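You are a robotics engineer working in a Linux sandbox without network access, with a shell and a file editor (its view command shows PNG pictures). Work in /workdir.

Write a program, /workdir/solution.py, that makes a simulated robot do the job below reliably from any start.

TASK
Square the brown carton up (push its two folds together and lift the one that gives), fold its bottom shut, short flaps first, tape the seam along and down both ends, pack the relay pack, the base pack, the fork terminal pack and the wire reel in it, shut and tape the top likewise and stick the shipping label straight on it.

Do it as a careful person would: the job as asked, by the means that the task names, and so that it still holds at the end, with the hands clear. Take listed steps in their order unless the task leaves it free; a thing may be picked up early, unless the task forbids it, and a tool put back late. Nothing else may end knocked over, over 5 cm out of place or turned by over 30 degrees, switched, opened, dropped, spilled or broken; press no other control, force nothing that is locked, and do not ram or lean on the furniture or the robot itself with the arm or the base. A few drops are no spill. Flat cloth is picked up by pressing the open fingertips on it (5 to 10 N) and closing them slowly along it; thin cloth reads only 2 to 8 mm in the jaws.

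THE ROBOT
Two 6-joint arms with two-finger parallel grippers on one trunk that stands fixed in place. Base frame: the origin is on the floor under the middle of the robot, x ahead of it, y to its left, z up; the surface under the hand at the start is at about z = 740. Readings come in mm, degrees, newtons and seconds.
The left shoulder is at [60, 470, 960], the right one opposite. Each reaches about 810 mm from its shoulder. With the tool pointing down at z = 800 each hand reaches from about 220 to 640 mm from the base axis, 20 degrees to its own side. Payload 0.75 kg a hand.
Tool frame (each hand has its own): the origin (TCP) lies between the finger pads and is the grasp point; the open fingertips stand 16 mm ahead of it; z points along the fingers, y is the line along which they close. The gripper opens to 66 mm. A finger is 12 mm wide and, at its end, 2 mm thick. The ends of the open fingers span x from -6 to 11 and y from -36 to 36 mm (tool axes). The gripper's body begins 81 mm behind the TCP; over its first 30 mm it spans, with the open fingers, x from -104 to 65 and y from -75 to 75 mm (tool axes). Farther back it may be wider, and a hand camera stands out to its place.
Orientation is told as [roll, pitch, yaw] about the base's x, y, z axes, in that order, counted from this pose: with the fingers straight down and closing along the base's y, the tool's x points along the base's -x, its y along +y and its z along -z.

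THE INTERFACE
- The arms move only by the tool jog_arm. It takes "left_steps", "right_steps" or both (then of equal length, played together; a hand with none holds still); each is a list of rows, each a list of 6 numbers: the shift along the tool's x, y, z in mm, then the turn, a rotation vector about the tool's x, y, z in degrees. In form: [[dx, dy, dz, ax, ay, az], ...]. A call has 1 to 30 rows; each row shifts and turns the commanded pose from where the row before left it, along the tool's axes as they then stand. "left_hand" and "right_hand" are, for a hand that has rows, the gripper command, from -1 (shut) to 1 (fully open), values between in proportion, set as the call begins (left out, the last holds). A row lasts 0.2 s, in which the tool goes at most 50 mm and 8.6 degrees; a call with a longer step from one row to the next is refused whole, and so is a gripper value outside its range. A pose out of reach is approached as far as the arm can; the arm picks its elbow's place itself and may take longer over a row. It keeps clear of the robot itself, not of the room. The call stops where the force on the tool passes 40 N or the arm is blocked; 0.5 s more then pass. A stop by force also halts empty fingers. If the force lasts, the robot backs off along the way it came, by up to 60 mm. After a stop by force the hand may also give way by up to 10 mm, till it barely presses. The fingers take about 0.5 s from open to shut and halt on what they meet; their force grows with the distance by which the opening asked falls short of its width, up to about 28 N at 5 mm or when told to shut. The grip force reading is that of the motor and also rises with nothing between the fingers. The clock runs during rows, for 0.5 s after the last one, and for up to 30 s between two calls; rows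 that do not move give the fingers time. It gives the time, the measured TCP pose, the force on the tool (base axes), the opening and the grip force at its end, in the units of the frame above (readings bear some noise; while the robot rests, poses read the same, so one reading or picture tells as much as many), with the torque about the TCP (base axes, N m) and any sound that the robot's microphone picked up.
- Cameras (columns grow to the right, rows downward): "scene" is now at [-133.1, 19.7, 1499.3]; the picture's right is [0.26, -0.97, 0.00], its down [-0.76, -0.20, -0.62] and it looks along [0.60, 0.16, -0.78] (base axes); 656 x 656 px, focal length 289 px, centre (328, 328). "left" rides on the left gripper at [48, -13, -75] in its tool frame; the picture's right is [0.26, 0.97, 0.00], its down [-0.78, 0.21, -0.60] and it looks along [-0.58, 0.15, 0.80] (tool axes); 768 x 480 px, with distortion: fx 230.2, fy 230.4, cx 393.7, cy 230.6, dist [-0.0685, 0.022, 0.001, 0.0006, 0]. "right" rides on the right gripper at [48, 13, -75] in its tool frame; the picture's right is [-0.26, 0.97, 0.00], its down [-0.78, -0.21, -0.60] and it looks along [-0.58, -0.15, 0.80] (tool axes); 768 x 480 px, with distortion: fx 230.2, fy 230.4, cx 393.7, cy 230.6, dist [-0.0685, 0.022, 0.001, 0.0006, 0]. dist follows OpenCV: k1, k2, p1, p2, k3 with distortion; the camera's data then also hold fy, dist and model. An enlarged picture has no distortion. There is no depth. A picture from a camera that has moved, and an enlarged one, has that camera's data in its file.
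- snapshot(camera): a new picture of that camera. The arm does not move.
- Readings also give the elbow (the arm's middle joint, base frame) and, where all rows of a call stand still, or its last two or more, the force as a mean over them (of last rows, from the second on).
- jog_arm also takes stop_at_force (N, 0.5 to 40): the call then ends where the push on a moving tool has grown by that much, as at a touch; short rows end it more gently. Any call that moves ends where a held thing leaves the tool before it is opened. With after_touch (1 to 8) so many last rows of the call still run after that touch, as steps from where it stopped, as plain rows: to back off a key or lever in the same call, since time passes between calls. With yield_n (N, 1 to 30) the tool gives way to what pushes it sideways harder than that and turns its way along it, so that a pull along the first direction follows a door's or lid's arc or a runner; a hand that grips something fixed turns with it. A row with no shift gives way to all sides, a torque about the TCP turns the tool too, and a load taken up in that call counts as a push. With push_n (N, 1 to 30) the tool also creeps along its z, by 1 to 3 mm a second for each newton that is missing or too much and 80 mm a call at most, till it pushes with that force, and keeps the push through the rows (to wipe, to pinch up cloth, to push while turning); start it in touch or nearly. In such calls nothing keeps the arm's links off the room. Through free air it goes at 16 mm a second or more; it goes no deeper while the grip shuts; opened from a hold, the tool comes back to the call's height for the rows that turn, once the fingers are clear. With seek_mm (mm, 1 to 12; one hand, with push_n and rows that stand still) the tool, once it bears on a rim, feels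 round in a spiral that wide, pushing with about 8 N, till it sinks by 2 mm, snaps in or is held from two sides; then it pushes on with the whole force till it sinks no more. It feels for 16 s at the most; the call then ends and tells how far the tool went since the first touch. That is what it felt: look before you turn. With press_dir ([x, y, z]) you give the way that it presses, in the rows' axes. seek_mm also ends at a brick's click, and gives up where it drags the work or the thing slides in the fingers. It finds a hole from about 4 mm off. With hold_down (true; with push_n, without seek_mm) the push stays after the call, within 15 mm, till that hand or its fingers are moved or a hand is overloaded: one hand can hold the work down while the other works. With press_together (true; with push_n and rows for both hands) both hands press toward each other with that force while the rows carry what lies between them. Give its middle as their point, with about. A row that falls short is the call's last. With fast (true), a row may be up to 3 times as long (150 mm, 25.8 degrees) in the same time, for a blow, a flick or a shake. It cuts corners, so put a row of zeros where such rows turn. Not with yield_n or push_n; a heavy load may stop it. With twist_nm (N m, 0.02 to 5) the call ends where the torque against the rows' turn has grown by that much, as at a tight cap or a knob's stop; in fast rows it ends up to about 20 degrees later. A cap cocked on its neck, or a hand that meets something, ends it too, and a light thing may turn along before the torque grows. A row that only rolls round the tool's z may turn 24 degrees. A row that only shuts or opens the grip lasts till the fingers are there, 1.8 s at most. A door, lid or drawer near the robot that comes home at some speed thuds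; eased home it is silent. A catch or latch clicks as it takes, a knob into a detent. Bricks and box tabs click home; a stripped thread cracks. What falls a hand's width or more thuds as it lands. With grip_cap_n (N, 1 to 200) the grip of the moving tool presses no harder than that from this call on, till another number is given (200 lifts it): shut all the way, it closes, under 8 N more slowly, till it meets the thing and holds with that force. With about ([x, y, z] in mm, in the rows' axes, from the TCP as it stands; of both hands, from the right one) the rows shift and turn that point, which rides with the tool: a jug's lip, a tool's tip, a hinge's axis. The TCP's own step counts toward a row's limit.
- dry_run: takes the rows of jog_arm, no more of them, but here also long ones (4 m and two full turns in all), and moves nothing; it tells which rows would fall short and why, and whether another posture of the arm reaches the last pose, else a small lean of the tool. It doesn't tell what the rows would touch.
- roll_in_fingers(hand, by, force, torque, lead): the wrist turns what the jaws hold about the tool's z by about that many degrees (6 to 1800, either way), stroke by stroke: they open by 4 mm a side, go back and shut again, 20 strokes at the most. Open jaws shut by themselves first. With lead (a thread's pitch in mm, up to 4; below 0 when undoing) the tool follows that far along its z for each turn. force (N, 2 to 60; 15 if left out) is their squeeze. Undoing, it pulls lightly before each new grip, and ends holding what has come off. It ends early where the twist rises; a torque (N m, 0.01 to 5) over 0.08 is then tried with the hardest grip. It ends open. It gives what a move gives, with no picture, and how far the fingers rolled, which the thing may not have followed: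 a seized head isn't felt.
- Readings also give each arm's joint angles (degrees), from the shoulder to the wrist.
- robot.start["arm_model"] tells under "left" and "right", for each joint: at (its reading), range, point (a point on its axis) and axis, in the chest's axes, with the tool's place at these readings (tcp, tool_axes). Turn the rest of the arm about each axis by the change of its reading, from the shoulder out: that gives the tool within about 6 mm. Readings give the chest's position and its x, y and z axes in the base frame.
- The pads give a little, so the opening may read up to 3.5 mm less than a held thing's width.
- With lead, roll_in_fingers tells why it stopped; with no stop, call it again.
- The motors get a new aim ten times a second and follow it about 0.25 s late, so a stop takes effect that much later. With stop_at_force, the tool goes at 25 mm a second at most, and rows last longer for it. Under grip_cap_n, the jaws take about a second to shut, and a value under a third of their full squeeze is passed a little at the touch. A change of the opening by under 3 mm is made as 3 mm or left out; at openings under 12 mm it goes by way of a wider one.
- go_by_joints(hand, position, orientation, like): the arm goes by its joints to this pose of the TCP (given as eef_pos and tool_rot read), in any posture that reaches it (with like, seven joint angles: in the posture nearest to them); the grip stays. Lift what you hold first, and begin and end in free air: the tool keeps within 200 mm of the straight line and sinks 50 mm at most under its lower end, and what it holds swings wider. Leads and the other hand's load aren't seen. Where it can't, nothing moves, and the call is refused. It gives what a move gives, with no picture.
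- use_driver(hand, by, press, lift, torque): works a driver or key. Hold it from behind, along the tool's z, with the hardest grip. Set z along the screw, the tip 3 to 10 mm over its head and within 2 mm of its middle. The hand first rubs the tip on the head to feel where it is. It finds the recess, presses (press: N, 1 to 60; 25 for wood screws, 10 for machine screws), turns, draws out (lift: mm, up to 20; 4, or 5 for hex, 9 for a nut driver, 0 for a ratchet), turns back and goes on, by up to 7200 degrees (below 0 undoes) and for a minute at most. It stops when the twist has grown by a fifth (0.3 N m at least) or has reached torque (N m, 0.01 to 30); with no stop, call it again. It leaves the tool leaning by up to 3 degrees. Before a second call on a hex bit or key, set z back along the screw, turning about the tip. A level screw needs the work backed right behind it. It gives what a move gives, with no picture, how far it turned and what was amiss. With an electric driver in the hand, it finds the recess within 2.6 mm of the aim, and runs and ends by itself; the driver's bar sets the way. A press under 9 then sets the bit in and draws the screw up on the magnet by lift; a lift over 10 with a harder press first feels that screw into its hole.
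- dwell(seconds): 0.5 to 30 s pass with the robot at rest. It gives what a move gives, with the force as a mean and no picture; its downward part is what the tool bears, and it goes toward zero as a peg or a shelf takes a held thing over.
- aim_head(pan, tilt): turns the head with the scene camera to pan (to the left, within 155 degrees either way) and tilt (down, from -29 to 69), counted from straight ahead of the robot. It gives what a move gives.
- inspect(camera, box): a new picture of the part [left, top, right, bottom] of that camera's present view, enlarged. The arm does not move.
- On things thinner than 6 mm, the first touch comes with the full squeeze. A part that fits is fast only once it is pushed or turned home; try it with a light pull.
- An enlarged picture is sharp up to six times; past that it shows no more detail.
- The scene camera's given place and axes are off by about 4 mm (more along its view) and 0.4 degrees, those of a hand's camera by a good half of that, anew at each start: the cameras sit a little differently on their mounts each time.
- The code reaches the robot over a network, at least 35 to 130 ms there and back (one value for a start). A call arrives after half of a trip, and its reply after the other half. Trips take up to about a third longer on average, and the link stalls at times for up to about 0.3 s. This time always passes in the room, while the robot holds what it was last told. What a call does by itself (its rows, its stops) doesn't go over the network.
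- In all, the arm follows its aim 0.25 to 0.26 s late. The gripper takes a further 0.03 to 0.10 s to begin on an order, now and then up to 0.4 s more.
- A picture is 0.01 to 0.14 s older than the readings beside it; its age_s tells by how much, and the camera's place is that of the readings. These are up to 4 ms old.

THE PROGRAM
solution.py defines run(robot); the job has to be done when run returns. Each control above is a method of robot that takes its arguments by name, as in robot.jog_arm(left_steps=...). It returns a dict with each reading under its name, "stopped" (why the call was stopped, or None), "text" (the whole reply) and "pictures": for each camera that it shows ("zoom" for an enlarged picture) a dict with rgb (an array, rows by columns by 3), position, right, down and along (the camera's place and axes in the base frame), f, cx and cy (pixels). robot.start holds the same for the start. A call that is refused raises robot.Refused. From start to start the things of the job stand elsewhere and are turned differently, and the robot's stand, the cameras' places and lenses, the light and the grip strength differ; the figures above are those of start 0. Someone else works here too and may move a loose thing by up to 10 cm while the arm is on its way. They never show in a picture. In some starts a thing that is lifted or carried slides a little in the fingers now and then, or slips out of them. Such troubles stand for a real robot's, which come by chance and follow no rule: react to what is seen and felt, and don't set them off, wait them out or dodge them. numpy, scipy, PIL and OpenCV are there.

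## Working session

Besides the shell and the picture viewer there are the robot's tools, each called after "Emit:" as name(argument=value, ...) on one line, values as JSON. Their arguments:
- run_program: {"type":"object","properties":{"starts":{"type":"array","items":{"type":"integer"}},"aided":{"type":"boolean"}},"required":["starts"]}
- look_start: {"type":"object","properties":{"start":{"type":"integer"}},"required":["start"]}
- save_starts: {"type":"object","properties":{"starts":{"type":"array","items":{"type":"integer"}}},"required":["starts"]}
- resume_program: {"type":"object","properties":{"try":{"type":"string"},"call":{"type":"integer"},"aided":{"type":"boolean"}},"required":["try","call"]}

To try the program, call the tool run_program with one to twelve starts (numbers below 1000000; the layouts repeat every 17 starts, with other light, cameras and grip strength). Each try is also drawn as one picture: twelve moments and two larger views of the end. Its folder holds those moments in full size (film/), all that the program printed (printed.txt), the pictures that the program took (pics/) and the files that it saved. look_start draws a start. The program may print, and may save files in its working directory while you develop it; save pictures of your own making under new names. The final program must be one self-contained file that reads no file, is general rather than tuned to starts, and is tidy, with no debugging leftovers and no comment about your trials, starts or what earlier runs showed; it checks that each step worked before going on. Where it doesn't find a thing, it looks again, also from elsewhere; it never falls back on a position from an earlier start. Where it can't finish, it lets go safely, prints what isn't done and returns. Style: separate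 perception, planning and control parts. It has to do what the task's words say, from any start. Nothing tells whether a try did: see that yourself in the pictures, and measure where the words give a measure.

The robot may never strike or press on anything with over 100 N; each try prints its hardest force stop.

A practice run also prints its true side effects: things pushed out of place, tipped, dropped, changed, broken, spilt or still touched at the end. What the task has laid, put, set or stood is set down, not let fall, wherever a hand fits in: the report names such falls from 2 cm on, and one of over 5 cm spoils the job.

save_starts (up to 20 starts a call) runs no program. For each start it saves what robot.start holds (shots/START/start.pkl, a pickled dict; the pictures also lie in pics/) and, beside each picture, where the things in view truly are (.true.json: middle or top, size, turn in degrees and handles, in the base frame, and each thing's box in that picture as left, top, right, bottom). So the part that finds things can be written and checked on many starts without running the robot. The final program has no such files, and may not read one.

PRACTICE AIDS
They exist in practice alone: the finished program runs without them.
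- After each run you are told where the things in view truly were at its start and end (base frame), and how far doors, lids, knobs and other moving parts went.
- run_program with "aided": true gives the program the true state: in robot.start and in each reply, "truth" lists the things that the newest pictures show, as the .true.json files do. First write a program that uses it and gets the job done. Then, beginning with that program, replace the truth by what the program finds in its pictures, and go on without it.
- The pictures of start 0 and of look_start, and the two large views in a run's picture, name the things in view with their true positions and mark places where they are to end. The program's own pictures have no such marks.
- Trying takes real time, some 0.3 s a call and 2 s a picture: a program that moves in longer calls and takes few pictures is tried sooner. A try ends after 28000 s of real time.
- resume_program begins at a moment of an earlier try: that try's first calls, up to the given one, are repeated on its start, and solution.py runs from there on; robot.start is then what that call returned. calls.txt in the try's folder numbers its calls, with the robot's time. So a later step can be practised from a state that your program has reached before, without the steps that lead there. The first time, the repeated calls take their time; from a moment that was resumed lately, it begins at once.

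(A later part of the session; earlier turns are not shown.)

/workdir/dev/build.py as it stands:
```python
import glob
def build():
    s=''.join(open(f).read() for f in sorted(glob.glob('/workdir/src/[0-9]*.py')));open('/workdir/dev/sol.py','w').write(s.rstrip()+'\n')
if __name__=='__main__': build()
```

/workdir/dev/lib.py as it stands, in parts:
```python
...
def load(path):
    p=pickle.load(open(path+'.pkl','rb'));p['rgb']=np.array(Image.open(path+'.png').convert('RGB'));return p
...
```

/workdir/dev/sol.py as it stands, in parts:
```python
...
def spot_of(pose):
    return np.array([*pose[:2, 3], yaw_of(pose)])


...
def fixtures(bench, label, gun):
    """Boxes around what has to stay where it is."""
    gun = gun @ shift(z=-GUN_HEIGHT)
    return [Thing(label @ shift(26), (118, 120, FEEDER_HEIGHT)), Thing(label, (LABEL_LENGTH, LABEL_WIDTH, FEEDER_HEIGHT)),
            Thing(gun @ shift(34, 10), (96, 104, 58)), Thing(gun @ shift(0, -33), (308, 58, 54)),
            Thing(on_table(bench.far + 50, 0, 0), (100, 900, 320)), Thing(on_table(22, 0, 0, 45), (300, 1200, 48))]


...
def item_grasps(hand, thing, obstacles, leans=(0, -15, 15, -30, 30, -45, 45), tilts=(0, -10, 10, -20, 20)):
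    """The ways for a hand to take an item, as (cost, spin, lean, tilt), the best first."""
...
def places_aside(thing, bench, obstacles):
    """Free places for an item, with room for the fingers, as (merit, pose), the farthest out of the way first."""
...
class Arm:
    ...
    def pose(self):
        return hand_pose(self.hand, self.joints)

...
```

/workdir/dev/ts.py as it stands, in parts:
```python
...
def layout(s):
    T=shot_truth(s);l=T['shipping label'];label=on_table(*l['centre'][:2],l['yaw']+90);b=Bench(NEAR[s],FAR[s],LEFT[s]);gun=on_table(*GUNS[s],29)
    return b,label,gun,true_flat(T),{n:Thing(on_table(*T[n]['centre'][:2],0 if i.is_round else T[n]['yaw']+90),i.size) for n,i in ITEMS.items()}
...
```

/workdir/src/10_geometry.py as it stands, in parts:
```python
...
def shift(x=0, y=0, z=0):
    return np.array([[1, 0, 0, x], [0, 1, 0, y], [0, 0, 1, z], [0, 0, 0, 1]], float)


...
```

```bash
cd /workdir; cat src/50_control.py src/55_eyes.py src/60_job.py src/90_run.py; cat dev/h.py
```

```text
# ----------------------------------------------------------------------------------------------
# Control
# ----------------------------------------------------------------------------------------------

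FRICTION_LAG = np.array([0.28, 0.55, 0.47, 0.2, 0.13, 0.25])
JOINT_YIELD = np.degrees(1 / np.array([60, 250, 220, 25, 37, 12]))
PARKED = np.array([-8.0, -25, 105, 0, 85, 0])
HEAD_PAN, HEAD_TILT = -8, 54
FAST, BRISK, SLOW, CREEP = 35, 18, 8, 4


class Arm:
    """What is known of one arm: where it is meant to be, what it was told, and how its readings err."""

    def __init__(self, hand, reading):
        self.hand = hand
        self.offset = np.zeros(6)
        self.trim = np.zeros(6)
        self.contact = np.zeros(3)
        self.update(reading)
        self.adopt_reading()

    def update(self, reading):
        turn = Rotation.from_euler("xyz", reading[f"{self.hand}_tool_rot"], degrees=True).as_matrix()
        self.tcp = make_pose(reading[f"{self.hand}_eef_pos"], turn) @ ry(180)
        self.read_joints = np.delete(reading[f"{self.hand}_joint angles"], 2)
        self.opening = reading[f"{self.hand}_opening"]

    def adopt_reading(self):
        self.goal, self.force, self.sent = self.joints, np.zeros(3), self.tcp

    @property
    def joints(self):
        return self.read_joints + self.offset

    @property
    def pose(self):
        return hand_pose(self.hand, self.joints)

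    @property
    def aim(self):
        return hand_pose(self.hand, self.goal)

    def command(self, joints, force, direction):
        """The TCP pose to ask for, so that the soft joints get to their angles and press with a force."""
        give = JOINT_YIELD * (lever_arms(self.hand, joints, self.contact) @ force)
        asked = joints - self.offset + self.trim + give + FRICTION_LAG * direction
        return hand_pose(self.hand, asked) @ inverse(TIPS_FROM_TCP)

    def commands(self, track, start):
        """The TCP poses for a track of joint angles and forces, ending at rest."""
        poses, direction = [], np.zeros(6)
        for joints, force in track:
            direction = np.clip(direction + (joints - start) / 0.12, -1, 1)
            poses.append(self.command(joints, force, direction))
            start = joints
        return poses + [poses[-1], self.command(*track[-1], 0)]


class Robot:
    """Moves the hands to true poses and takes pictures with true camera poses."""

    def __init__(self, link):
        self.link = link
        self.arms = {hand: Arm(hand, link.start) for hand in SIDE}
        self.lenses = {}
        self.mounts = {}

    def call(self, tool, **arguments):
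        reply = getattr(self.link, tool)(**arguments)
        if "left_eef_pos" in reply:
            for arm in self.arms.values():
                arm.update(reply)
        return reply

    def wait(self, seconds):
        self.call("dwell", seconds=seconds)

    def start_cameras(self):
        self.call("aim_head", pan=HEAD_PAN, tilt=HEAD_TILT)
        for name in ("scene", "left", "right"):
            picture = self.call("snapshot", camera=name)["pictures"][name]
            carrier = self.arms[name].tcp @ TIPS_FROM_TCP if name in SIDE else np.eye(4)
            self.mounts[name] = inverse(carrier) @ camera_pose(picture)
            self.lenses[name] = View(picture, camera_pose(picture))
        self.lenses["scene"].cast = self.lenses["scene"].table_colour()

    def adopt_calibration(self, mounts, offsets, sightings):
        self.mounts = mounts
        for hand, arm in self.arms.items():
            arm.offset, arm.goal = arm.offset + offsets[hand], arm.goal + offsets[hand]
            self.lenses[hand].cast = np.median([view.table_colour() for name, _, view in sightings if name == hand], 0)

    def aim_head(self, pan, tilt):
        lens = self.lenses["scene"]
        correction = inverse(lens.camera) @ self.mounts["scene"]
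        self.call("aim_head", pan=pan, tilt=tilt)
        lens.camera = camera_pose(self.call("snapshot", camera="scene")["pictures"]["scene"])
        self.mounts["scene"] = lens.camera @ correction

    @contextlib.contextmanager
    def head_turned(self):
        self.aim_head(HEAD_PAN + 10, HEAD_TILT + 10)
        try:
            yield
        finally:
            self.aim_head(HEAD_PAN, HEAD_TILT)

    def look(self, name, points):
        """An enlarged view, by one camera, of the region that some points span."""
        camera = (self.arms[name].pose if name in SIDE else np.eye(4)) @ self.mounts[name]
        lens = self.lenses[name]
        pixels = lens.pixels(np.reshape(points, (-1, 3)), camera)
        size = np.array(lens.rgb.shape[1::-1])
        low = np.clip(pixels.min(0), 0, size - 60)
        high = np.clip(pixels.max(0), low + 60, size)
        reply = self.call("inspect", camera=name, box=[int(edge) for edge in (*low, *high)])
        return View(reply["pictures"]["zoom"], camera, lens.cast)

    def follow(self, tracks, grip=None, starts=None, **options):
        """Plays tracks of equal length and returns what was heard on the way."""
        poses = {}
        for hand, track in tracks.items():
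            arm = self.arms[hand]
            poses[hand] = [arm.sent] + arm.commands(track, starts[hand] if starts else arm.goal)
        poses = split_long_rows(poses)
        for hand, width in (grip or {}).items():
            options[f"{hand}_hand"] = width / 33 - 1
        heard = ""
        for first in range(0, max(map(len, poses.values())) - 1, 30):
            parts = {hand: path[first:first + 31] for hand, path in poses.items()}
            rows = {f"{hand}_steps": [step_between(*pair).tolist() for pair in itertools.pairwise(part)]
                    for hand, part in parts.items()}
            reply = self.call("jog_arm", **rows, **options)
            for hand, part in parts.items():
                self.arms[hand].sent = part[-1]
            self.check_reply(reply, tracks)
            heard += "".join(line for line in reply["text"].splitlines() if line.startswith("heard"))
        for hand, track in tracks.items():
            self.arms[hand].goal, self.arms[hand].force = track[-1]
        return heard

    def check_reply(self, reply, moved):
        if reply["stopped"]:
            for arm in self.arms.values():
                arm.adopt_reading()
            raise Setback("a hand met something in its way")
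        if "out of reach" in reply["text"]:
            for hand in moved:
                self.arms[hand].adopt_reading()
            raise Setback("a hand fell short of its way")

    def move(self, paths, speed=BRISK, grip=None):
        """Moves hands together in straight lines through their waypoints, by `speed` mm a row."""
        starts = {hand: (self.arms[hand].goal, self.arms[hand].force) for hand in paths}
        return self.follow(straight_tracks(starts, paths, speed), grip)

    def swing(self, hand, route, splits=2):
        """Moves a hand through sets of joint angles, in smaller steps where a step is refused."""
        arm = self.arms[hand]
        for joints in route:
            arm.trim, arm.force = np.zeros(6), np.zeros(3)
            tcp = arm.command(joints, arm.force, 0)
            turn = Rotation.from_matrix((tcp @ ry(180))[:3, :3]).as_euler("xyz", degrees=True)
            try:
                reply = self.call("go_by_joints", hand=hand, position=tcp[:3, 3].tolist(), orientation=turn.tolist(),
                                  like=np.insert(joints - arm.offset, 2, 0).tolist())
            except self.link.Refused as refusal:
                if not splits:
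                    raise Setback(f"the {hand} arm cannot take up its posture") from refusal
                self.swing(hand, [(arm.goal + joints) / 2, joints], splits - 1)
            else:
                arm.goal, arm.sent = joints, tcp
                self.check_reply(reply, [hand])

    def settle(self, *hands, tolerance=1.5):
        """Trims away what free hands have fallen short by."""
        for _ in range(4):
            arms = [self.arms[hand] for hand in hands]
            arms = [arm for arm in arms
                    if length(place(arm.pose, arm.contact) - place(arm.aim, arm.contact)) > tolerance]
            if not arms:
                return
            for arm in arms:
                arm.trim = np.clip(arm.trim + 0.7 * (arm.goal - arm.joints), -3, 3)
            self.follow({arm.hand: [(arm.goal, arm.force)] for arm in arms},
                        starts={arm.hand: arm.joints for arm in arms})

    def grip(self, widths, squeeze=200):
        tracks = {hand: [(self.arms[hand].goal, self.arms[hand].force)] * (2 if squeeze > 30 else 7)
                  for hand in widths}
        self.follow(tracks, widths, grip_cap_n=squeeze)

    def approach(self, paths, above):
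        """Swings hands to over the start of their paths, in postures that suit the whole of them."""
        for hand, path in paths.items():
            joints = best_posture(hand, [raised(pose_of(path[0]), above), *path])
            self.swing(hand, route_between(hand, self.arms[hand].goal, joints, above))

    def lift(self, hands, above, speed=BRISK):
        self.move({hand: [raised(self.arms[hand].aim, above)] for hand in hands}, speed)

    def park(self, *hands):
        """Swings raised hands out of the scene camera's way."""
        for hand in hands or SIDE:
            if length(self.arms[hand].goal - PARKED) > 12:
                self.swing(hand, route_by_parking(self.arms[hand].goal, PARKED))

    def let_go(self, above):
        """Opens the hands, draws them back and up, and parks them, as far as each of these can be done."""
        for hand, arm in self.arms.items():
            for back, up in ((25, 10), (0, 30), (50, 0)):
                with contextlib.suppress(Setback):
                    if lowest_point(arm.aim) < above:
                        self.grip({hand: min(66, arm.opening + 20)})
                        clear = shift(z=up) @ arm.aim @ shift(z=-back)
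                        self.move({hand: [clear, raised(clear, above)]})
                    self.park(hand)
                    break


class Eyes:
    """Takes the pictures in which things are found, and looks again from elsewhere where one is missed."""

    WHOLE_TABLE = block((200, 760), (-820, 520), (TABLE,))

    def __init__(self, robot):
        self.robot = robot

    def overview(self):
        return self.robot.look("scene", self.WHOLE_TABLE)

    def close_up(self, pose, shape, margin):
        points = place(pose, np.reshape(shape, (-1, 3)))
        return self.robot.look("scene", points[:, None] + block((-margin, margin), (-margin, margin), (0,)))

    def find(self, fit, spot, expected):
        """Fits a thing where it is expected, else where it is spotted, at last with the arms out of the way."""
        if expected is not None:
            with contextlib.suppress(Setback):
                return fit(expected)
        with contextlib.suppress(Setback):
            return fit(spot(self.overview()))
        with self.robot.head_turned():
            return fit(spot(self.overview()))

    def item(self, name, gun, expected=None):
        item = ITEMS[name]
        return self.find(lambda pose: fit_item(self.close_up(pose, 20 * Z, 85), item, pose),
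                         lambda view: spot_item(view, item, gun), expected)

    def fed_label(self, expected=None):
        return self.find(lambda pose: fit_fed_label(self.close_up(pose, FEEDER, 55), pose), spot_feeder, expected)

    def lying_gun(self, expected=None):
        return self.find(lambda pose: fit_lying_gun(self.close_up(pose, GUN, 50), pose), spot_gun, expected)

    def sleeve(self, expected=None):
        return self.find(lambda rough: fit_sleeve(self.close_up(rough.pose, sleeve_shape(rough.rise), 60), rough),
                         spot_sleeve, expected)


# ----------------------------------------------------------------------------------------------
# The job
# ----------------------------------------------------------------------------------------------

class Job:
    """Each step looks, returns True if its work is seen to be done, and otherwise makes one attempt at it."""

    def __init__(self, link):
        self.robot = Robot(link)
        self.eyes = Eyes(self.robot)
        self.bench = self.label = self.gun = self.sleeve = self.carton = None
        self.items = {}
        self.overbend = 148

    def steps(self):
        return [("looking over the table", self.look_over_table, 3),
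                ("making room for the carton", self.make_room, 14),
                ("drawing the carton to the middle", self.draw_carton_in, 6),
                ("squaring the carton up", self.square_up, 6)]

    def persist(self, step, attempts):
        reason = Setback("it did not come out right")
        for _ in range(attempts):
            try:
                if step():
                    return
            except Setback as setback:
                reason = setback
                self.back_off()
        raise reason

    def back_off(self):
        self.robot.let_go(TABLE + 290)

    @property
    def fixed(self):
        return fixtures(self.bench, self.label, self.gun)

    @property
    def obstacles(self):
        return self.fixed + list(self.items.values())

    def look_over_table(self):
        robot, eyes = self.robot, self.eyes
        robot.lift(SIDE, TABLE + 260)
        robot.park()
        robot.start_cameras()
        self.calibrate_on(eyes.sleeve().pose)
        self.sleeve, self.gun, self.label = eyes.sleeve(), eyes.lying_gun(), eyes.fed_label()
        self.bench = find_bench(eyes.overview(), place(self.sleeve.pose, FLAT_CARTON))
        self.items = {name: eyes.item(name, self.gun) for name in ITEMS}
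        return True

    def calibrate_on(self, flat):
        robot = self.robot
        region = place(flat, block((-190, 190), (-330, 180), (0,)))
        scene, sightings = robot.look("scene", region), []
        for hand, arm in robot.arms.items():
            for joints in viewing_postures(hand, robot.mounts[hand], region.mean(0), 7):
                robot.swing(hand, route_between(hand, arm.goal, joints, TABLE + 160))
                robot.wait(0.5)
                sightings.append((hand, arm.joints, robot.look(hand, region)))
            robot.park(hand)
        fit, mounts, offsets = calibrate(scene, (*flat[:2, 3], yaw_of(flat)), sightings, robot.mounts)
        require(fit, "flat carton", 0.55, 0.88)
        robot.adopt_calibration(mounts, offsets, sightings)

    def find_item(self, name):
        """Looks for an item and tells whether it is where it was thought to be."""
        before = self.items[name]
        self.items[name] = now = self.eyes.item(name, self.gun, before.pose)
        turn = 0 if ITEMS[name].is_round else wrap(yaw_of(now.pose) - yaw_of(before.pose), 180)
        return length(now.pose[:3, 3] - before.pose[:3, 3]) < 3 and abs(turn) < 5

    def take_item(self, name, hand, grasp, onward, above):
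        robot = self.robot
        way = way_in(grasp)
        robot.approach({hand: way + onward}, above)
        robot.move({hand: [raised(way[0], TABLE + 85)]}, FAST, {hand: 66})
        robot.settle(hand)
        if not self.find_item(name):
            raise Setback(f"the {name} was moved")
        robot.move({hand: way}, SLOW)
        robot.grip({hand: 0}, squeeze=9)
        if abs(robot.arms[hand].opening - self.items[name].size[1]) > 8:
            raise Setback(f"the {name} is not between the fingers")

    def make_room(self):
        robot = self.robot
        flat = Thing(self.sleeve.pose @ shift(y=-75), (254, 372, 12))
        for name in sorted(self.items, key=lambda name: -self.items[name].pose[1, 3]):
            others = [thing for other, thing in self.items.items() if other != name]
            if not plan_setting_aside(self.items[name], self.bench, others, self.fixed + [flat]):
                continue
            self.find_item(name)
            plan = plan_setting_aside(self.items[name], self.bench, others, self.fixed + [flat])
            if plan:
                hand, grasp, path = plan
                robot.park(other_hand(hand))
                self.take_item(name, hand, grasp, path, TABLE + 120)
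                robot.move({hand: path[:-2]})
                robot.move({hand: path[-2:]}, SLOW)
                robot.grip({hand: 66})
                robot.move({hand: [path[-1] @ shift(z=-35), raised(path[-1] @ shift(z=-45), TABLE + 130)]})
                self.items[name] = Thing(on_table(*path[-1][:2, 3], 0), self.items[name].size)
                self.find_item(name)
                return False
        robot.park()
        return all([self.find_item(name) for name in self.items])

    def draw_carton_in(self):
        robot = self.robot
        self.sleeve = self.eyes.sleeve(self.sleeve)
        goal = squaring_place(self.bench, self.obstacles)
        miss = step_between(goal, self.sleeve.pose)
        if length(miss[:3]) < 12 and abs(miss[5]) < 4:
            return True
        path = dragging_path(dragging_way(self.sleeve.pose, goal, self.obstacles))
        robot.approach({"right": path}, TABLE + 120)
        robot.move({"right": path[:1]}, grip={"right": 66})
        robot.move({"right": path}, SLOW)
        robot.lift(["right"], TABLE + 150)
        self.sleeve = self.sleeve._replace(pose=goal)
        return False

    def square_up(self):
        robot = self.robot
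        self.sleeve = sleeve = self.eyes.sleeve(self.sleeve)
        if sleeve.rise > 86:
            return True
        if sleeve.rise < 20:
            self.lift_fold(sleeve.pose)
            self.sleeve = sleeve = self.eyes.sleeve(Sleeve(sleeve.pose, 35))
            if sleeve.rise < 20:
                raise Setback("the fold did not come up")
        elif sleeve.rise < 70:
            path = {"left": closing_in_paths(sleeve.pose)["left"]}
            robot.approach(path, TABLE + 200)
            robot.move(path, SLOW, {"left": 40})
        else:
            self.overbend = min(168, self.overbend * 89 / sleeve.rise)
        self.bend_past_square(sleeve)
        return False

    def lift_fold(self, sleeve):
        robot = self.robot
        paths = closing_in_paths(sleeve)
        robot.approach(paths, TABLE + 120)
        robot.move({hand: path[:1] for hand, path in paths.items()}, grip={"left": 40, "right": 40})
        robot.move(paths, CREEP)
        robot.move(lifting_paths(sleeve), 6)
        robot.wait(4)
        robot.move({"right": [shift(*sleeve[:3, 1] * -110) @ robot.arms["right"].aim]}, 10)

    def bend_past_square(self, sleeve):
        """Card springs back, so the walls are held well past upright until their creases have set."""
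        robot = self.robot
        rising = [astride_fold(sleeve.pose, sleeve.rise, 195),
                  *(astride_fold(sleeve.pose, rise) for rise in steps(sleeve.rise, max(sleeve.rise, 75), 10))]
        bending = [astride_fold(sleeve.pose, rise) for rise in steps(max(sleeve.rise, 75), self.overbend, 10)]
        robot.lift(["right"], TABLE + 170)
        robot.approach({"right": rising + bending}, TABLE + 170)
        robot.move({"right": rising[:1]}, grip={"right": 26})
        robot.move({"right": rising}, SLOW)
        if robot.arms["left"].aim[2, 3] < TABLE + 100:
            robot.move({"left": [shift(0, 25, 60) @ robot.arms["left"].aim, shift(0, 140, 190) @ robot.arms["left"].aim]})
        robot.move({"right": bending}, 10)
        robot.wait(CREASE_SECONDS)
        robot.move({"right": [astride_fold(sleeve.pose, rise, 152) for rise in steps(self.overbend, 85, 10)]
                    + [astride_fold(sleeve.pose, 65, 240)]}, 12)
        self.sleeve = Sleeve(sleeve.pose, 90)


def run(robot):
    job = Job(robot)
    remaining = job.steps()
    while remaining:
        name, step, attempts = remaining[0]
        try:
            job.persist(step, attempts)
        except Setback as setback:
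            print(f"Stopped while {name}: {setback}. Not done: {', '.join(entry[0] for entry in remaining)}.")
            break
        remaining.pop(0)
    job.back_off()
"""dev harness: go(robot, until, resume=(run,stage))"""
import sys,pickle,time,glob,traceback,os;sys.path.insert(0,'/workdir/dev')
import sol
from sol import *
from PIL import Image
np.set_printoptions(precision=1,suppress=True,linewidth=200)
class Spy:
    def __init__(s,robot,n=0):
        s.robot=robot;s.start=robot.start;s.Refused=robot.Refused;s.n=n;s.truth={};s.log=open('log.txt','w');s.job=None;s.clock=0
    def note(s,*a): print(*a,file=s.log,flush=True)
    def where(s):
        f=sys._getframe();o=[]
        while f:
            if isinstance(f.f_locals.get('self'),Job) and f.f_code.co_name!='persist': o.append(f'{f.f_code.co_name}:{f.f_lineno}')
            f=f.f_back
        return o[0] if o else ''
    def carton(s,all=False):
        o=[]
        for k,t in s.truth.items():
            if k.startswith('brown carton') and (all or t['n']==s.n):
                if 'now' in t:
                    if abs(t['now'])>.9 and 'right wall' not in k and 'back wall' not in k: o.append(''.join(w[0] if w!='back' else 'k' for w in k.split()[2:4])+f"={t['now']:.0f}")
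                    elif 'back wall' in k: o.append(f"kw={180-t['now']:.0f}")
                elif 'centre' in t: o.append(f"C{np.int32(t['centre'])} y{t['yaw']:.0f} t{t['tilt']}")
        return ' '.join(sorted(o))
    def __getattr__(s,name):
        def f(**k):
            try: r=getattr(s.robot,name)(**k)
            except s.Refused as e: s.note('REFUSED',name,s.where(),str(e)[:200]);raise
            s.n+=1;s.clock=r.get('clock',s.clock)
            for t in r.get('truth') or []: s.truth[t['name']]=dict(t,n=s.n)
            ex=[l[:200] for l in r['text'].split('\n') if not l.startswith(('left_','right_','chest','head p','clock','stops so far','left joints','right joints'))]
            o=''
            if name=='jog_arm' and s.job:
                for h in SIDE:
                    if h+'_steps' in k:
                        P=hand_pose(h,np.delete(r[h+'_joint angles'],2)+s.job.robot.arms[h].offset);o+=f" {h[0]}{np.int32(np.round(P[:3,3]-TABLE*Z))} o{r[h+'_opening']:.0f}"
            if name=='inspect': ex=[]
            if name!='go_by_joints' or ex: s.note(s.n,f't{s.clock:.0f}',name[:4],s.where(),o,s.carton() if name!='inspect' else '',*ex)
            return r
        return f
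def patch(spy):
    look=Robot.look
    def mylook(self,name,points):
        v=look(self,name,points);os.makedirs('v',exist_ok=True);Image.fromarray(v.rgb).save(f'v/{spy.n:04d}.png')
        pickle.dump((dict(f=v.focal,cx=v.centre[0]+.5,cy=v.centre[1]+.5),v.camera,v.cast,dict(spy.truth),{h:a.joints for h,a in self.arms.items()}),open(f'v/{spy.n:04d}.pkl','wb'));return v
    Robot.look=mylook
    req=sol.require
    def myreq(fit,what,*a,**k): spy.note('   fit',what,fit.values if len(fit.values)<14 else fit.values[21:],f'{fit.seen:.2f} {fit.agreement:.2f}');return req(fit,what,*a,**k)
    sol.require=myreq
def save(job,spy,tag):
    job.robot.link=None
    for v in job.robot.lenses.values(): v.__dict__.pop('colours',None)
    pickle.dump((job,spy.n,spy.truth,tag),open(f'ck_{spy.n}.pkl','wb'));job.robot.link=spy;spy.note('== checkpoint',spy.n,tag)
def begin(robot,resume=None):
    if resume:
        job,n,truth,tag=pickle.load(open(glob.glob(f'/workdir/runs/{resume[0]}*/ck_{resume[1]}.pkl')[0],'rb'));spy=Spy(robot,n);spy.truth=truth;job.robot.link=spy
        class L: start=pickle.load(open('/workdir/shots/0/start.pkl','rb'))
        for k,v in Job(L).__dict__.items(): job.__dict__.setdefault(k,v)
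    else: spy=Spy(robot);job=Job(spy);tag=0
    spy.job=job;patch(spy);return job,spy,tag
class Halt(Exception): pass
def go(robot,until=99,resume=None,setbacks=99,prep=None,attempts=None):
    t0=time.time();job,spy,first=begin(robot,resume);left=[setbacks];marks=[]
    if prep: prep(job,spy)
    try:
        for i,(name,step,n) in enumerate(job.steps()):
            if not first<=i<=until: continue
            marks.append(f'{i}:')
            def wrapped():
                save(job,spy,i);marks[-1]+=f'{spy.n},'
                try: return step()
                except Setback as e:
                    tb=[f'{f.name}:{f.lineno}' for f in traceback.extract_tb(e.__traceback__)[1:4]]
                    print('setback',spy.n,e,*tb);spy.note('SETBACK',e);left[0]-=1
                    if left[0]<0: raise Halt
                    raise
            job.persist(wrapped,attempts or n);save(job,spy,i+1)
        if until==99: job.back_off()
        print('DONE')
    except (Halt,Setback) as e: print('GAVE UP',name,e)
    finally: print(*marks,'end',spy.n,f'{time.time()-t0:.0f}s')
    return job,spy
```

```bash
cd /workdir; cat src/30_perception.py src/35_finding.py; cat dev/d.py dev/ts.py
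```

```text
# ----------------------------------------------------------------------------------------------
# Perception: pictures, colours and outlines
# ----------------------------------------------------------------------------------------------

Layer = namedtuple("Layer", "evidence polygons")
Outline = namedtuple("Outline", "body first second share normals")
Fit = namedtuple("Fit", "values seen agreement")
HIDDEN = 0.15


def ramp(values, zero, one):
    return np.clip((values - zero) / (one - zero), 0, 1)


def camera_pose(picture):
    left, _, right = np.linalg.svd(np.column_stack([picture["right"], picture["down"], picture["along"]]))
    return make_pose(picture["position"], left @ right)


def sample(image, pixels, outside=0):
    return cv2.remap(image, np.float32(pixels), None, cv2.INTER_LINEAR, borderValue=outside)


class View:
    """A picture with its camera's pose. `cast` is the colour in which that camera shows the grey table."""

    def __init__(self, picture, camera, cast=None):
        self.camera = camera
        self.focal = picture["f"]
        self.centre = np.array([picture["cx"], picture["cy"]]) - 0.5
        self.rgb = np.asarray(picture["rgb"])
        self.cast = cast

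    def table_colour(self):
        grid = block(range(300, 600, 10), range(-600, 260, 10), (TABLE,))
        colours = sample(self.rgb, self.pixels(grid)[None])[0]
        paleness = colours.min(1)
        return np.median(colours[paleness >= np.percentile(paleness[paleness > 0], 70)], axis=0)

    def pixels(self, points, camera=None):
        local = place(inverse(self.camera if camera is None else camera), points)
        return local[..., :2] / np.maximum(local[..., 2:], 5) * self.focal + self.centre

    def points(self, pixels, height):
        """Where the rays through pixels meet a level plane."""
        rays = (np.asarray(pixels, float) - self.centre) / self.focal
        rays = np.concatenate([rays, np.ones_like(rays[..., :1])], -1) @ self.camera[:3, :3].T
        return self.camera[:3, 3] + rays * (height - self.camera[2, 3]) / rays[..., 2:]

    def colours(self):
        """For each colour, how surely each pixel has it, from 0 to 1."""
        cast = self.table_colour() if self.cast is None else self.cast
        red, green, blue = np.moveaxis(np.float32((cv2.GaussianBlur(self.rgb, (0, 0), 0.8) + 3.0) / cast), -1, 0)
        light = np.maximum.reduce([red, green, blue])
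        warm, cold = np.log(red / green), np.log(blue / green)
        vivid = np.log(light / np.minimum.reduce([red, green, blue]))
        return {
            "card": (ramp(warm - cold, 0.2, 0.36) * ramp(warm, 0.02, 0.1) * ramp(warm, 0.6, 0.5)
                     * ramp(cold, -0.06, -0.14) * ramp(cold, -1.0, -0.8) * ramp(light, 1.5, 1.3)),
            "red": ramp(warm + 0.6 * cold, 0.22, 0.42) * ramp(warm, 0.2, 0.4),
            "orange": ramp(warm - cold, 0.6, 0.8) * ramp(warm, 0.25, 0.32),
            "yellow": ramp(cold, -0.5, -0.9) * ramp(warm, 0.42, 0.34) * ramp(warm, -0.1, 0),
            "green": ramp(warm, -0.12, -0.3) * ramp(cold, 0, -0.12),
            "blue": ramp(cold - warm, 0.3, 0.55) * ramp(cold, 0.1, 0.2),
            "white": ramp(light, 0.55, 0.85) * ramp(vivid, 0.34, 0.2),
            "dark": ramp(light, 0.5, 0.36) * ramp(vivid, 0.7, 0.5),
            "grey": ramp(light, 0.4, 0.5) * ramp(light, 1.45, 1.3) * ramp(vivid, 0.18, 0.12),
        }

    def evidence(self, *wanted, hiding=("dark",)):
        """1 where a pixel has a wanted colour, about 0 where it has one that may hide them, else -1."""
        shown = np.maximum.reduce([self.colours[name] for name in wanted])
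        hidden = np.maximum.reduce([shown * 0] + [self.colours[name] for name in hiding])
        return shown + (1 - shown) * ((1 + HIDDEN) * hidden - 1)


def silhouette(polygons, size):
    mask = np.zeros(size, np.float32)
    for corners in np.clip(polygons, -20000, 20000):
        cv2.fillConvexPoly(mask, cv2.convexHull(np.int32(corners * 16)), 1, shift=4)
    return mask


def outline_points(outline, polygons):
    first, second = polygons[outline.body, outline.first], polygons[outline.body, outline.second]
    return first + (second - first) * outline.share[:, None]


def trace(polygons, size, spacing=6):
    """Points along the joint outline of projected convex bodies, as places on their edges."""
    rows = []
    for body, corners in enumerate(polygons):
        hull = cv2.convexHull(np.float32(corners), returnPoints=False).ravel()
        for first, second in zip(hull, np.roll(hull, -1)):
            edge = corners[second] - corners[first]
            count = min(150, int(length(edge) / spacing + 0.6))
            rows += [(body, first, second, (k + 0.5) / count, *(edge[::-1] * (1, -1) / length(edge)))
                     for k in range(count)]
    rows = np.reshape(rows or [(0, 0, 0, 0, 1, 0)], (-1, 6))
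    outline = Outline(*rows[:, :3].T.astype(int), rows[:, 3], rows[:, 4:])
    beyond = outline_points(outline, polygons) + outline.normals * np.reshape((2.5, 7), (2, 1, 1))
    free = sample(silhouette(polygons, size), beyond, outside=1).max(0) < 0.5
    return Outline(*(part[free] for part in outline))


def profiles(evidence, outline, points, reach):
    """The evidence along each normal of an outline, from inside to outside."""
    if not len(points):
        return np.zeros((0, 2 * reach + 1))
    return sample(evidence, points[:, None] + outline.normals[:, None] * np.arange(-reach, reach + 1)[:, None])


def find_edges(evidence, outline, points, reach):
    """How far out from each outline point the thing's edge is seen, and whether it is seen at all."""
    wide = 8
    sums = np.pad(np.cumsum(profiles(evidence, outline, points, reach + wide), 1), ((0, 0), (1, 0)))
    middle = np.arange(wide, sums.shape[1] - wide)
    steps = [(2 * sums[:, middle] - sums[:, middle - width] - sums[:, middle + width]) / width for width in (wide, 3)]
    offsets = middle - reach - wide - 0.5
    score = steps[0] + steps[1] - 0.5 * np.abs(offsets) / (reach + 5)
    rows, best = np.arange(len(points)), np.clip(score.argmax(1), 1, len(middle) - 2)
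    before, peak, after = (score[rows, best + k] for k in (-1, 0, 1))
    fraction = np.clip((after - before) / np.maximum(4 * peak - 2 * before - 2 * after, 1e-3), -0.5, 0.5)
    return offsets[best] + fraction, steps[0][rows, best] > 1.35


def judge(layers, values):
    """The share of the outlines that the pictures confirm, of all and of those that they show."""
    confirmed = refuted = total = 0
    for evidence, polygons in layers:
        outline = trace(polygons(values), evidence.shape)
        across = profiles(evidence, outline, outline_points(outline, polygons(values)), 6)
        inner, outer = across[:, :3].mean(1), across[:, -3:].mean(1)
        confirmed += np.sum((inner > 0.4) & (outer < -0.4))
        refuted += np.sum((inner < -0.4) | (outer > 0.5))
        total += len(inner)
    return Fit(values, confirmed / max(total, 1), confirmed / max(confirmed + refuted, 1))


def fit_outlines(layers, guess, spread, reaches=(40, 25, 15, 8, 5, 5), noise=4.0):
    """Adjusts values, each held near its guess by its spread, until the outlines lie on the edges seen."""
    guess, spread = np.asarray(guess, float), np.asarray(spread, float)
    scaled = np.zeros(len(guess))
    for reach in reaches:
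        values = guess + scaled * spread
        slopes, gaps = [], []
        for evidence, polygons in layers:
            outline = trace(polygons(values), evidence.shape)
            points = outline_points(outline, polygons(values))
            offsets, seen = find_edges(evidence, outline, points, reach)
            moves = [outline_points(outline, polygons(values + nudge)) - points for nudge in np.diag(spread / 100)]
            slopes.append((np.array(moves) * outline.normals).sum(2).T[seen] * 100)
            gaps.append(offsets[seen])
        slopes, gaps = np.vstack(slopes), np.concatenate(gaps)
        change = np.zeros(len(guess))
        for tolerance in reach / np.array([1, 2, 3, 4, 4]):
            weights = 1 / (1 + ((gaps - slopes @ change) / tolerance) ** 2) / noise ** 2
            change = np.linalg.solve(slopes.T * weights @ slopes + np.eye(len(guess)),
                                     slopes.T * weights @ gaps - scaled)
        scaled += change
    return judge(layers, guess + scaled * spread)


def slide_to_match(view, evidence, shape, spot, within):
    """Slides a shape over the table to where it covers the most evidence; gives that amount and the place."""
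    scale = 4
    small = cv2.resize(evidence, None, fx=1 / scale, fy=1 / scale, interpolation=cv2.INTER_AREA)
    spot = np.array(spot, float)
    for reach in (within, within / 4 + 10, 8):
        bodies = place(on_table(*spot), shape)
        middle = bodies.mean((0, 1))
        margin = math.ceil(reach * view.focal / length(middle - view.camera[:3, 3]) / scale)
        mask = silhouette((view.pixels(bodies) + 0.5) / scale - 0.5, small.shape)
        _, score, _, best = cv2.minMaxLoc(cv2.matchTemplate(np.pad(small, margin), mask, cv2.TM_CCORR))
        spot[:2] += (view.points(view.pixels(middle) + (np.array(best) - margin) * scale, middle[2]) - middle)[:2]
    return score, spot


def best_match(view, evidence, shape, spots, within):
    return max((slide_to_match(view, evidence, shape, spot, within) for spot in spots), key=lambda match: match[0])[1]


def fit_on_table(view, evidence, shape, spot):
    layer = Layer(evidence, lambda values: view.pixels(place(on_table(*values), shape)))
    return fit_outlines([layer], spot, (30, 30, 30))


def calibrate(scene, spot, sightings, mounts):
    """The errors of the joints' readings and of the cameras' mounts, from many views of the flat carton."""
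    def corrected(values):
        parts = dict(zip(("scene", "left", "right"), np.reshape(values[3:21], (3, 6))))
        return ({name: mounts[name] @ from_step(step) for name, step in parts.items()},
                dict(zip(SIDE, np.reshape(values[21:], (2, 6)))))

    def polygons(view, name, joints, values):
        true_mounts, offsets = corrected(values)
        carrier = hand_pose(name, joints + offsets[name]) if name in SIDE else np.eye(4)
        return view.pixels(place(on_table(*values[:3]), FLAT_CARTON), carrier @ true_mounts[name])

    layers = [Layer(view.evidence("card", hiding=MAY_HIDE_CARD), functools.partial(polygons, view, name, joints))
              for name, joints, view in [("scene", None, scene), *sightings]]
    spread = np.repeat((20, 4, 0.4, 1.8, 0.25, 1.8, 0.25, 0.8, 2.5, 0.8, 2.5), 3)
    fit = fit_outlines(layers, np.r_[spot, np.zeros(30)], spread, reaches=(90, 60, 40, 25, 15, 8, 5, 5))
    return fit, *corrected(fit.values)


# ----------------------------------------------------------------------------------------------
# Perception: the things of the job
# ----------------------------------------------------------------------------------------------

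Thing = namedtuple("Thing", "pose size")
Sleeve = namedtuple("Sleeve", "pose rise")
Bench = namedtuple("Bench", "near far left")


def require(fit, what, seen=0.45, agreement=0.8):
    if fit.seen < seen or fit.agreement < agreement:
        raise Setback(f"the {what} is not seen as expected")
    return fit.values


def blobs(mask, least_area):
    contours, _ = cv2.findContours(np.uint8(mask), cv2.RETR_EXTERNAL, cv2.CHAIN_APPROX_SIMPLE)
    return [hull for hull in map(cv2.convexHull, contours) if cv2.contourArea(hull) >= least_area]


def filled(evidence):
    """Counts what a coloured rim encloses, such as a printed label, as part of the thing."""
    mask = np.zeros(evidence.shape, np.uint8)
    for hull in blobs(evidence > 0.5, 20):
        cv2.fillConvexPoly(mask, hull, 1)
    return np.where(cv2.erode(mask, np.ones((3, 3))) > 0, np.float32(1), evidence)


def without(view, evidence, bodies):
    """The evidence with what belongs to other known bodies struck out."""
    mask = cv2.dilate(silhouette(view.pixels(bodies), evidence.shape), np.ones((9, 9)))
    return np.minimum(evidence, 1 - mask)


def find_bench(view, known):
    """The table's near and left edges, and the foot of the leaflet, which stands below its brown drawings."""
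    xs, ys = np.arange(180, 420, 2), np.arange(-500, 600, 2)
    grey = sample(view.colours["grey"], view.pixels(block(xs, ys, (TABLE,))).reshape(len(xs), -1, 2))
    near = np.argmin(np.cumsum(grey[:, ys < 200].mean(1) - 0.42)[xs < 320])
    strip = grey[near + 3:near + 22, ys >= 0].mean(0)
    drawings = without(view, view.evidence("card", "orange"), known) > 0.5
    feet = [view.points(hull[:, 0], TABLE + 22) for hull in blobs(drawings, 100)]
    feet = [foot[:, 0].min() for foot in feet if foot[:, 0].min() > xs[near] + 340 and abs(foot[:, 1].mean()) < 480]
    return Bench(xs[near], min(feet, default=xs[near] + 390), 2 * np.argmax(np.cumsum(strip - 0.6)))


def spot_item(view, item, gun):
    """The rough place of an item in a view of the whole table."""
    evidence = without(view, filled(view.evidence(item.colour, hiding=())), place(gun, GUN))
    shape = shape_of(drum(0, 0, item.size[1] / 2, (6, item.size[2])))
    score, spot = slide_to_match(view, np.maximum(evidence, -0.1), shape, (430, 50, 0), 420)
    if score < 3:
        raise Setback(f"nothing {item.colour} is in view")
    return on_table(*spot)


def fit_item(view, item, rough):
    """An item's place in a close view, with its size as it lies."""
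    if item.is_round:
        evidence = view.evidence(item.colour, hiding=())
        ringed = evidence - cv2.blur(evidence, (45, 45)) + 2 * cv2.blur(view.colours["dark"], (45, 45)) * (evidence > 0)
        spot = best_match(view, evidence + ringed, REEL_DISC, [(*rough[:2, 3], 0)], 30)
        return Thing(on_table(*require(fit_on_table(view, evidence, REEL_DISC, spot), "reel")[:2], 0), item.size)
    evidence = filled(view.evidence(item.colour))
    fits = {}
    for size in (item.size, *(tuple(np.take(item.size, order)) for order in ((0, 2, 1), (1, 2, 0)))):
        spot = best_match(view, evidence, box_shape(*size), [(*rough[:2, 3], a) for a in range(0, 180, 15)], 40)
        fits[size] = fit_on_table(view, evidence, box_shape(*size), spot)
    size = max(fits, key=lambda size: fits[size].agreement + 0.1 * (size == item.size))
    return Thing(on_table(*require(fits[size], f"{item.colour} pack", agreement=0.7)), size)


def spot_feeder(view):
    behind_base = silhouette(view.pixels(shape_of(block((330, 900), (-900, 700), (TABLE,)))), view.rgb.shape[:2])
    return on_table(*best_match(view, view.colours["dark"] * behind_base - 0.25, FEEDER, [(560, 80, 0)], 220))


def fit_fed_label(view, rough):
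    """The label on its feeder; its x points from the overhanging end to the other."""
    spots = [(*rough[:2, 3], yaw) for yaw in range(-40, 41, 10)]
    feeder = best_match(view, view.colours["dark"] - 0.25, FEEDER, spots, 50)
    evidence = cv2.morphologyEx(view.evidence("white", hiding=()), cv2.MORPH_CLOSE, np.ones((7, 7)))
    return on_table(*require(fit_on_table(view, evidence, FED_LABEL, feeder), "label", agreement=0.7))


def spot_gun(view):
    spots = [(480, -550, yaw) for yaw in range(-180, 180, 15)]
    return on_table(*best_match(view, view.evidence("red", "orange"), GUN + GUN_HEIGHT * Z, spots, 300), GUN_HEIGHT)


def fit_lying_gun(view, rough):
    evidence, shape = view.evidence("red", "orange"), GUN + GUN_HEIGHT * Z
    spot = best_match(view, evidence, shape, [(*rough[:2, 3], yaw_of(rough) + a) for a in (-12, 0, 12)], 30)
    return on_table(*require(fit_on_table(view, evidence, shape, spot), "tape gun", 0.3, 0.7), GUN_HEIGHT)


def spot_sleeve(view):
    """The rough place of the lying carton and the rise of its short walls."""
    evidence = view.evidence("card", hiding=())
    matches = [(*slide_to_match(view, evidence, sleeve_shape(rise), (400, -120, yaw), 300), rise)
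               for rise in (FLAT_RISE, 30, 60, 90) for yaw in range(-60, 61, 12)]
    _, spot, rise = max(matches, key=lambda match: match[0])
    return Sleeve(on_table(*spot), rise)


def fit_sleeve(view, rough):
    layer = Layer(view.evidence("card", hiding=MAY_HIDE_CARD),
                  lambda values: view.pixels(place(on_table(*values[:3]), sleeve_shape(values[3]))))
    fit = fit_outlines([layer], (*spot_of(rough.pose), rough.rise), (30, 30, 20, 1 + abs(rough.rise) / 3),
                       reaches=(50, 30, 20, 12, 8, 5))
    *spot, rise = require(fit, "lying carton", 0.4, 0.65)
    return Sleeve(on_table(*spot), rise)


import sys,pickle,glob;sys.path.insert(0,'/workdir/dev')
import build;build.build()
from sol import *
import sol
from PIL import Image,ImageDraw
np.set_printoptions(precision=2,suppress=True,linewidth=170)
def loadD(pat='06[02]*'): return {f.split('/')[-2]:pickle.load(open(f,'rb')) for f in sorted(glob.glob(f'/workdir/runs/{pat}/D.pkl'))}
def mont(ims,cols,w,out='/workdir/v/a.png'):
    ims=[Image.fromarray(np.clip(i,0,255).astype(np.uint8)).convert('RGB') for i in ims];ims=[i.resize((w,int(i.height*w/i.width)),Image.LANCZOS) for i in ims]
    rows=[ims[i:i+cols] for i in range(0,len(ims),cols)];H=[max(i.height for i in r) for r in rows]
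    W=Image.new('RGB',(cols*w,sum(H)))
    for k,i in enumerate(ims): W.paste(i,((k%cols)*w,sum(H[:k//cols])))
    W.save(out)
import os,json
if os.path.exists('/workdir/v/a.png'): os.remove('/workdir/v/a.png')
def shot_truth(s):
    T={}
    for f in glob.glob(f'/workdir/shots/{s}/pics/*.true.json'):
        tr=json.load(open(f));T.update({t['name']:t for t in (tr if isinstance(tr,list) else tr['things'])})
    return T
def true_flat(T):
    t=T['brown carton inside'];return on_table(*t['top'][:2],t['yaw']+90)@shift(44.5)
def overlay(view,polys,col=(0,255,0),im=None):
    im=np.ascontiguousarray(view.rgb).copy() if im is None else im
    o=trace(polys,im.shape[:2],4)
    for p in outline_points(o,polys): cv2.circle(im,(int(p[0]*16),int(p[1]*16)),10,col,-1,cv2.LINE_AA,4)
    return im
def ev_im(e): return np.repeat(((e+1)*127)[...,None],3,2)
def fixcast(D,name=None):
    c=D['wide'].table_colour()
    for k,v in D.items():
        if isinstance(v,View): v.cast=c
    for h in SIDE:
        c=np.median([v.table_colour() for q,v in D[h]],0)
        for q,v in D[h]: v.cast=c
from d import *
import time
LEFT=[464,412,324,424,322,382,368,430,280,418,482,384,314,378,266,368,378];NEAR=[218,216,266,260,264,220,264,228,270,218,266,224,216,262,216,220,218];FAR=[656,677,716,625,695,686,680,705,724,651,708,652,615,713,665,675,704]
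GUNS=[(467,-494,10),(471,-504,13),(479,-616,10),(538,-515,-8),(570,-647,-1),(421,-598,15),(546,-604,-15),(450,-508,-15),(510,-655,13),(425,-548,25),(478,-420,0),(528,-594,15),(449,-653,-15),(470,-546,15),(466,-709,25),(422,-566,15),(417,-542,18)]
def layout(s):
    T=shot_truth(s);l=T['shipping label'];label=on_table(*l['centre'][:2],l['yaw']+90);b=Bench(NEAR[s],FAR[s],LEFT[s]);gun=on_table(*GUNS[s],29)
    return b,label,gun,true_flat(T),{n:Thing(on_table(*T[n]['centre'][:2],0 if i.is_round else T[n]['yaw']+90),i.size) for n,i in ITEMS.items()}
def canvas(b):
    im=np.full((260,560,3),255,np.uint8);draw(im,Thing(on_table(b.near+300,b.left-600,0),(600,1200,0)),(225,225,225));return im
def draw(im,t,c,fill=True):
    P=place(t.pose,box_shape(*t.size)[0]);h=cv2.convexHull(np.int32(np.c_[(520-P[:,1])*.42,(780-P[:,0])*.42]))
    cv2.fillConvexPoly(im,h,c) if fill else cv2.polylines(im,[h],True,c)
COL=dict(blue=(0,0,255),green=(0,150,0),red=(220,0,0),yellow=(220,200,0))
if __name__=='__main__':
  ims=[];out={}
  for s in range(17):
    b,label,gun,flat,items=layout(s);F=fixtures(b,label,gun);fl=Thing(flat@shift(y=-75),(254,372,12));t0=time.time();log=[]
    im=canvas(b)
    for t in F: draw(im,t,(90,90,90))
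    for n,t in items.items(): draw(im,t,COL[ITEMS[n].colour],False)
    for it in range(12):
        for n in sorted(items,key=lambda n:-items[n].pose[1,3]):
            p=plan_setting_aside(items[n],b,[t for o,t in items.items() if o!=n],F+[fl])
            if p:
                h,g,path=p;e=path[-1]@shift(z=-16);items[n]=Thing(on_table(*e[:2,3],0 if ITEMS[n].is_round else bearing(e[1,1],e[0,1])+90),items[n].size);log.append(f'{n[:4]}/{h[0]}{np.degrees(np.arccos(-g[2,2])):.0f}');break
        else: break
    O=F+list(items.values());G=squaring_place(b,O);w=dragging_way(flat,G,O);out[s]=items
    print(s,*log,spot_of(G)[:2],round(clearance(poses_along(w),lattice((-127,127),(-261,111),(8,8)),O)),f'{time.time()-t0:.0f}s')
    for n,t in items.items(): draw(im,t,COL[ITEMS[n].colour])
    for P in w: draw(im,Thing(P@shift(y=-75),fl.size),(160,110,60),False)
    cv2.putText(im,str(s),(5,20),0,.6,(0,0,0));ims.append(im)
  mont(ims,4,450);pickle.dump(out,open('/workdir/dev/staged.pkl','wb'))
```

```bash
cd /workdir; cat dev/m.py; nproc; free -g
```

```text
import sys,glob,os
from PIL import Image,ImageDraw
# usage: m.py run cols width pattern...
run=sorted(glob.glob(f'/workdir/runs/{sys.argv[1]}*'))[-1] if sys.argv[1]!='-' else sorted(glob.glob('/workdir/runs/*'))[-1]
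cols=int(sys.argv[2]);w=int(sys.argv[3])
fs=[f for p in sys.argv[4:] for f in sorted(glob.glob(f'{run}/{p}.png'))]
ims=[Image.open(f).convert('RGB') for f in fs];ims=[i.resize((w,int(i.height*w/i.width)),Image.LANCZOS) for i in ims]
rows=[ims[i:i+cols] for i in range(0,len(ims),cols)];H=[max(i.height for i in r) for r in rows]
W=Image.new('RGB',(cols*w,sum(H)));d=ImageDraw.Draw(W)
for k,(f,i) in enumerate(zip(fs,ims)):
    xy=((k%cols)*w,sum(H[:k//cols]));W.paste(i,xy);d.text((xy[0]+3,xy[1]+2),os.path.basename(f)[:-4],fill=(255,255,0),stroke_width=1,stroke_fill=(0,0,0))
W.save('/workdir/v/a.png');print(run,W.size)
2
               total        used        free      shared  buff/cache   available
Mem:               3           0           3           0           0           3
Swap:              0           0           0
```

```bash
cd /workdir/dev; cat > t1.py <<'E'
from ts import *
for s in (4,8,9):
    b,label,gun,flat,items=layout(s);F=fixtures(b,label,gun);fl=Thing(flat@shift(y=-75),(254,372,12))
    print(s,b,'label',spot_of(label),'flat',spot_of(flat))
    st=pickle.load(open('staged.pkl','rb'))[s]
    for n,t in st.items():
        O=[u for o,u in st.items() if o!=n]+F+[fl]
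        print('  ',n,spot_of(items[n].pose),spot_of(t.pose),{h:item_grasps(h,t,O)[:2] for h in SIDE})
        if t.pose[1,3]<120: print('     places',[(round(m),spot_of(p)) for m,p in places_aside(t,b,O)[:2]],len(places_aside(t,b,O)))
E
python3 t1.py; python3 ts.py
```

```text
4 Bench(near=264, far=695, left=322) label [587.  10.  -1.] flat [ 413.95 -236.96   -9.  ]
   relay pack [ 636. -118.  -95.] [ 636. -118.  -95.] {'left': [], 'right': []}
     places [(240, array([492., 288.,   0.])), (240, array([498., 288.,   0.]))] 6241
   base pack [348.  24.  47.] [390. 285. 180.] {'left': [(0.0, 0, 0, 0), (0.0, 180, 0, 0)], 'right': []}
   fork terminal pack [461. -66. -19.] [461. -66. -19.] {'left': [(7.0, 180, 45, 20), (np.float64(8.609894453344737), 0, -45, -20)], 'right': [(1.0, 0, -15, 0), (1.0, 180, 15, 0)]}
     places [(243, array([480., 288.,   0.])), (243, array([486., 288.,   0.]))] 7652
   wire reel [461. 164.   0.] [306. 285.   0.] {'left': [(0.0, 0, 0, 0), (0.0, 30, 0, 0)], 'right': []}
8 Bench(near=270, far=724, left=280) label [606. -61.  -2.] flat [ 480.92 -287.43   29.  ]
   relay pack [367. -64.  44.] [498. 246. 180.] {'left': [(0.0, 0, 0, 0), (0.0, 180, 0, 0)], 'right': []}
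   base pack [ 334.   59. -118.] [396. 243.  -0.] {'left': [(0.0, 0, 0, 0), (0.0, 180, 0, 0)], 'right': []}
   fork terminal pack [491. -82. -20.] [491. -82. -20.] {'left': [], 'right': [(1.0, 0, -15, 0), (1.0, 180, 15, 0)]}
     places [(197, array([588., 246.,   0.])), (194, array([588., 243.,   0.]))] 6403
   wire reel [426.  81.   0.] [312. 243.   0.] {'left': [(0.0, 0, 0, 0), (0.0, 30, 0, 0)], 'right': []}
9 Bench(near=218, far=651, left=418) label [556. 141.   2.] flat [ 319.33 -131.12    5.  ]
   relay pack [ 319.  125. -158.] [344. 384.  -0.] {'left': [(0.0, 0, 0, 0), (1.0, 0, -15, 0)], 'right': []}
   base pack [349. 268.  65.] [272. 318. 180.] {'left': [(0.0, 0, 0, 0), (0.0, 180, 0, 0)], 'right': []}
   fork terminal pack [437.  69. -19.] [416. 315. 180.] {'left': [(0.0, 0, 0, 0), (0.0, 180, 0, 0)], 'right': []}
   wire reel [583.  -3.   0.] [583.  -3.   0.] {'left': [], 'right': []}
     places [(267, array([476., 381.,   0.])), (267, array([494., 318.,   0.]))] 7690
0 wire/l0 fork/l0 rela/l0 [340. -10.] 47 16s
1 wire/l0 base/l0 fork/l20 rela/l0 [320. -20.] 16 16s
2 fork/l0 wire/l0 base/l0 rela/l15 [366. -10.] 30 11s
3 wire/l0 base/l0 rela/l0 fork/l30 [380. -10.] 44 14s
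4 wire/l0 base/l0 [384. -10.] -8 6s
5 fork/l0 wire/l15 base/l0 rela/l0 [320. -10.] 21 14s
6 base/l0 fork/l15 rela/l0 wire/l45 [374. -10.] 18 13s
7 base/l0 wire/l0 rela/l0 fork/l10 [350. -10.] 26 17s
8 wire/l0 base/l0 rela/l25 [390. -10.] -8 7s
9 base/l0 rela/l0 fork/l0 [340. -10.] 33 11s
10 base/l0 fork/l0 rela/l0 [356. -10.] 66 13s
11 base/l15 rela/l0 fork/l0 wire/l20 [310. -20.] 21 14s
12 wire/l0 base/l0 fork/l25 rela/l10 [320. -10.] 16 12s
13 rela/l0 fork/l15 wire/l15 base/l0 [362. -10.] 26 12s
14 base/l0 wire/l15 fork/l10 rela/l25 [340. -30.] 41 10s
15 wire/l0 base/l0 rela/l0 fork/l15 [320. -10.] 22 13s
16 base/l0 wire/l15 rela/l0 fork/l25 [310. -10.] 14 13s
```

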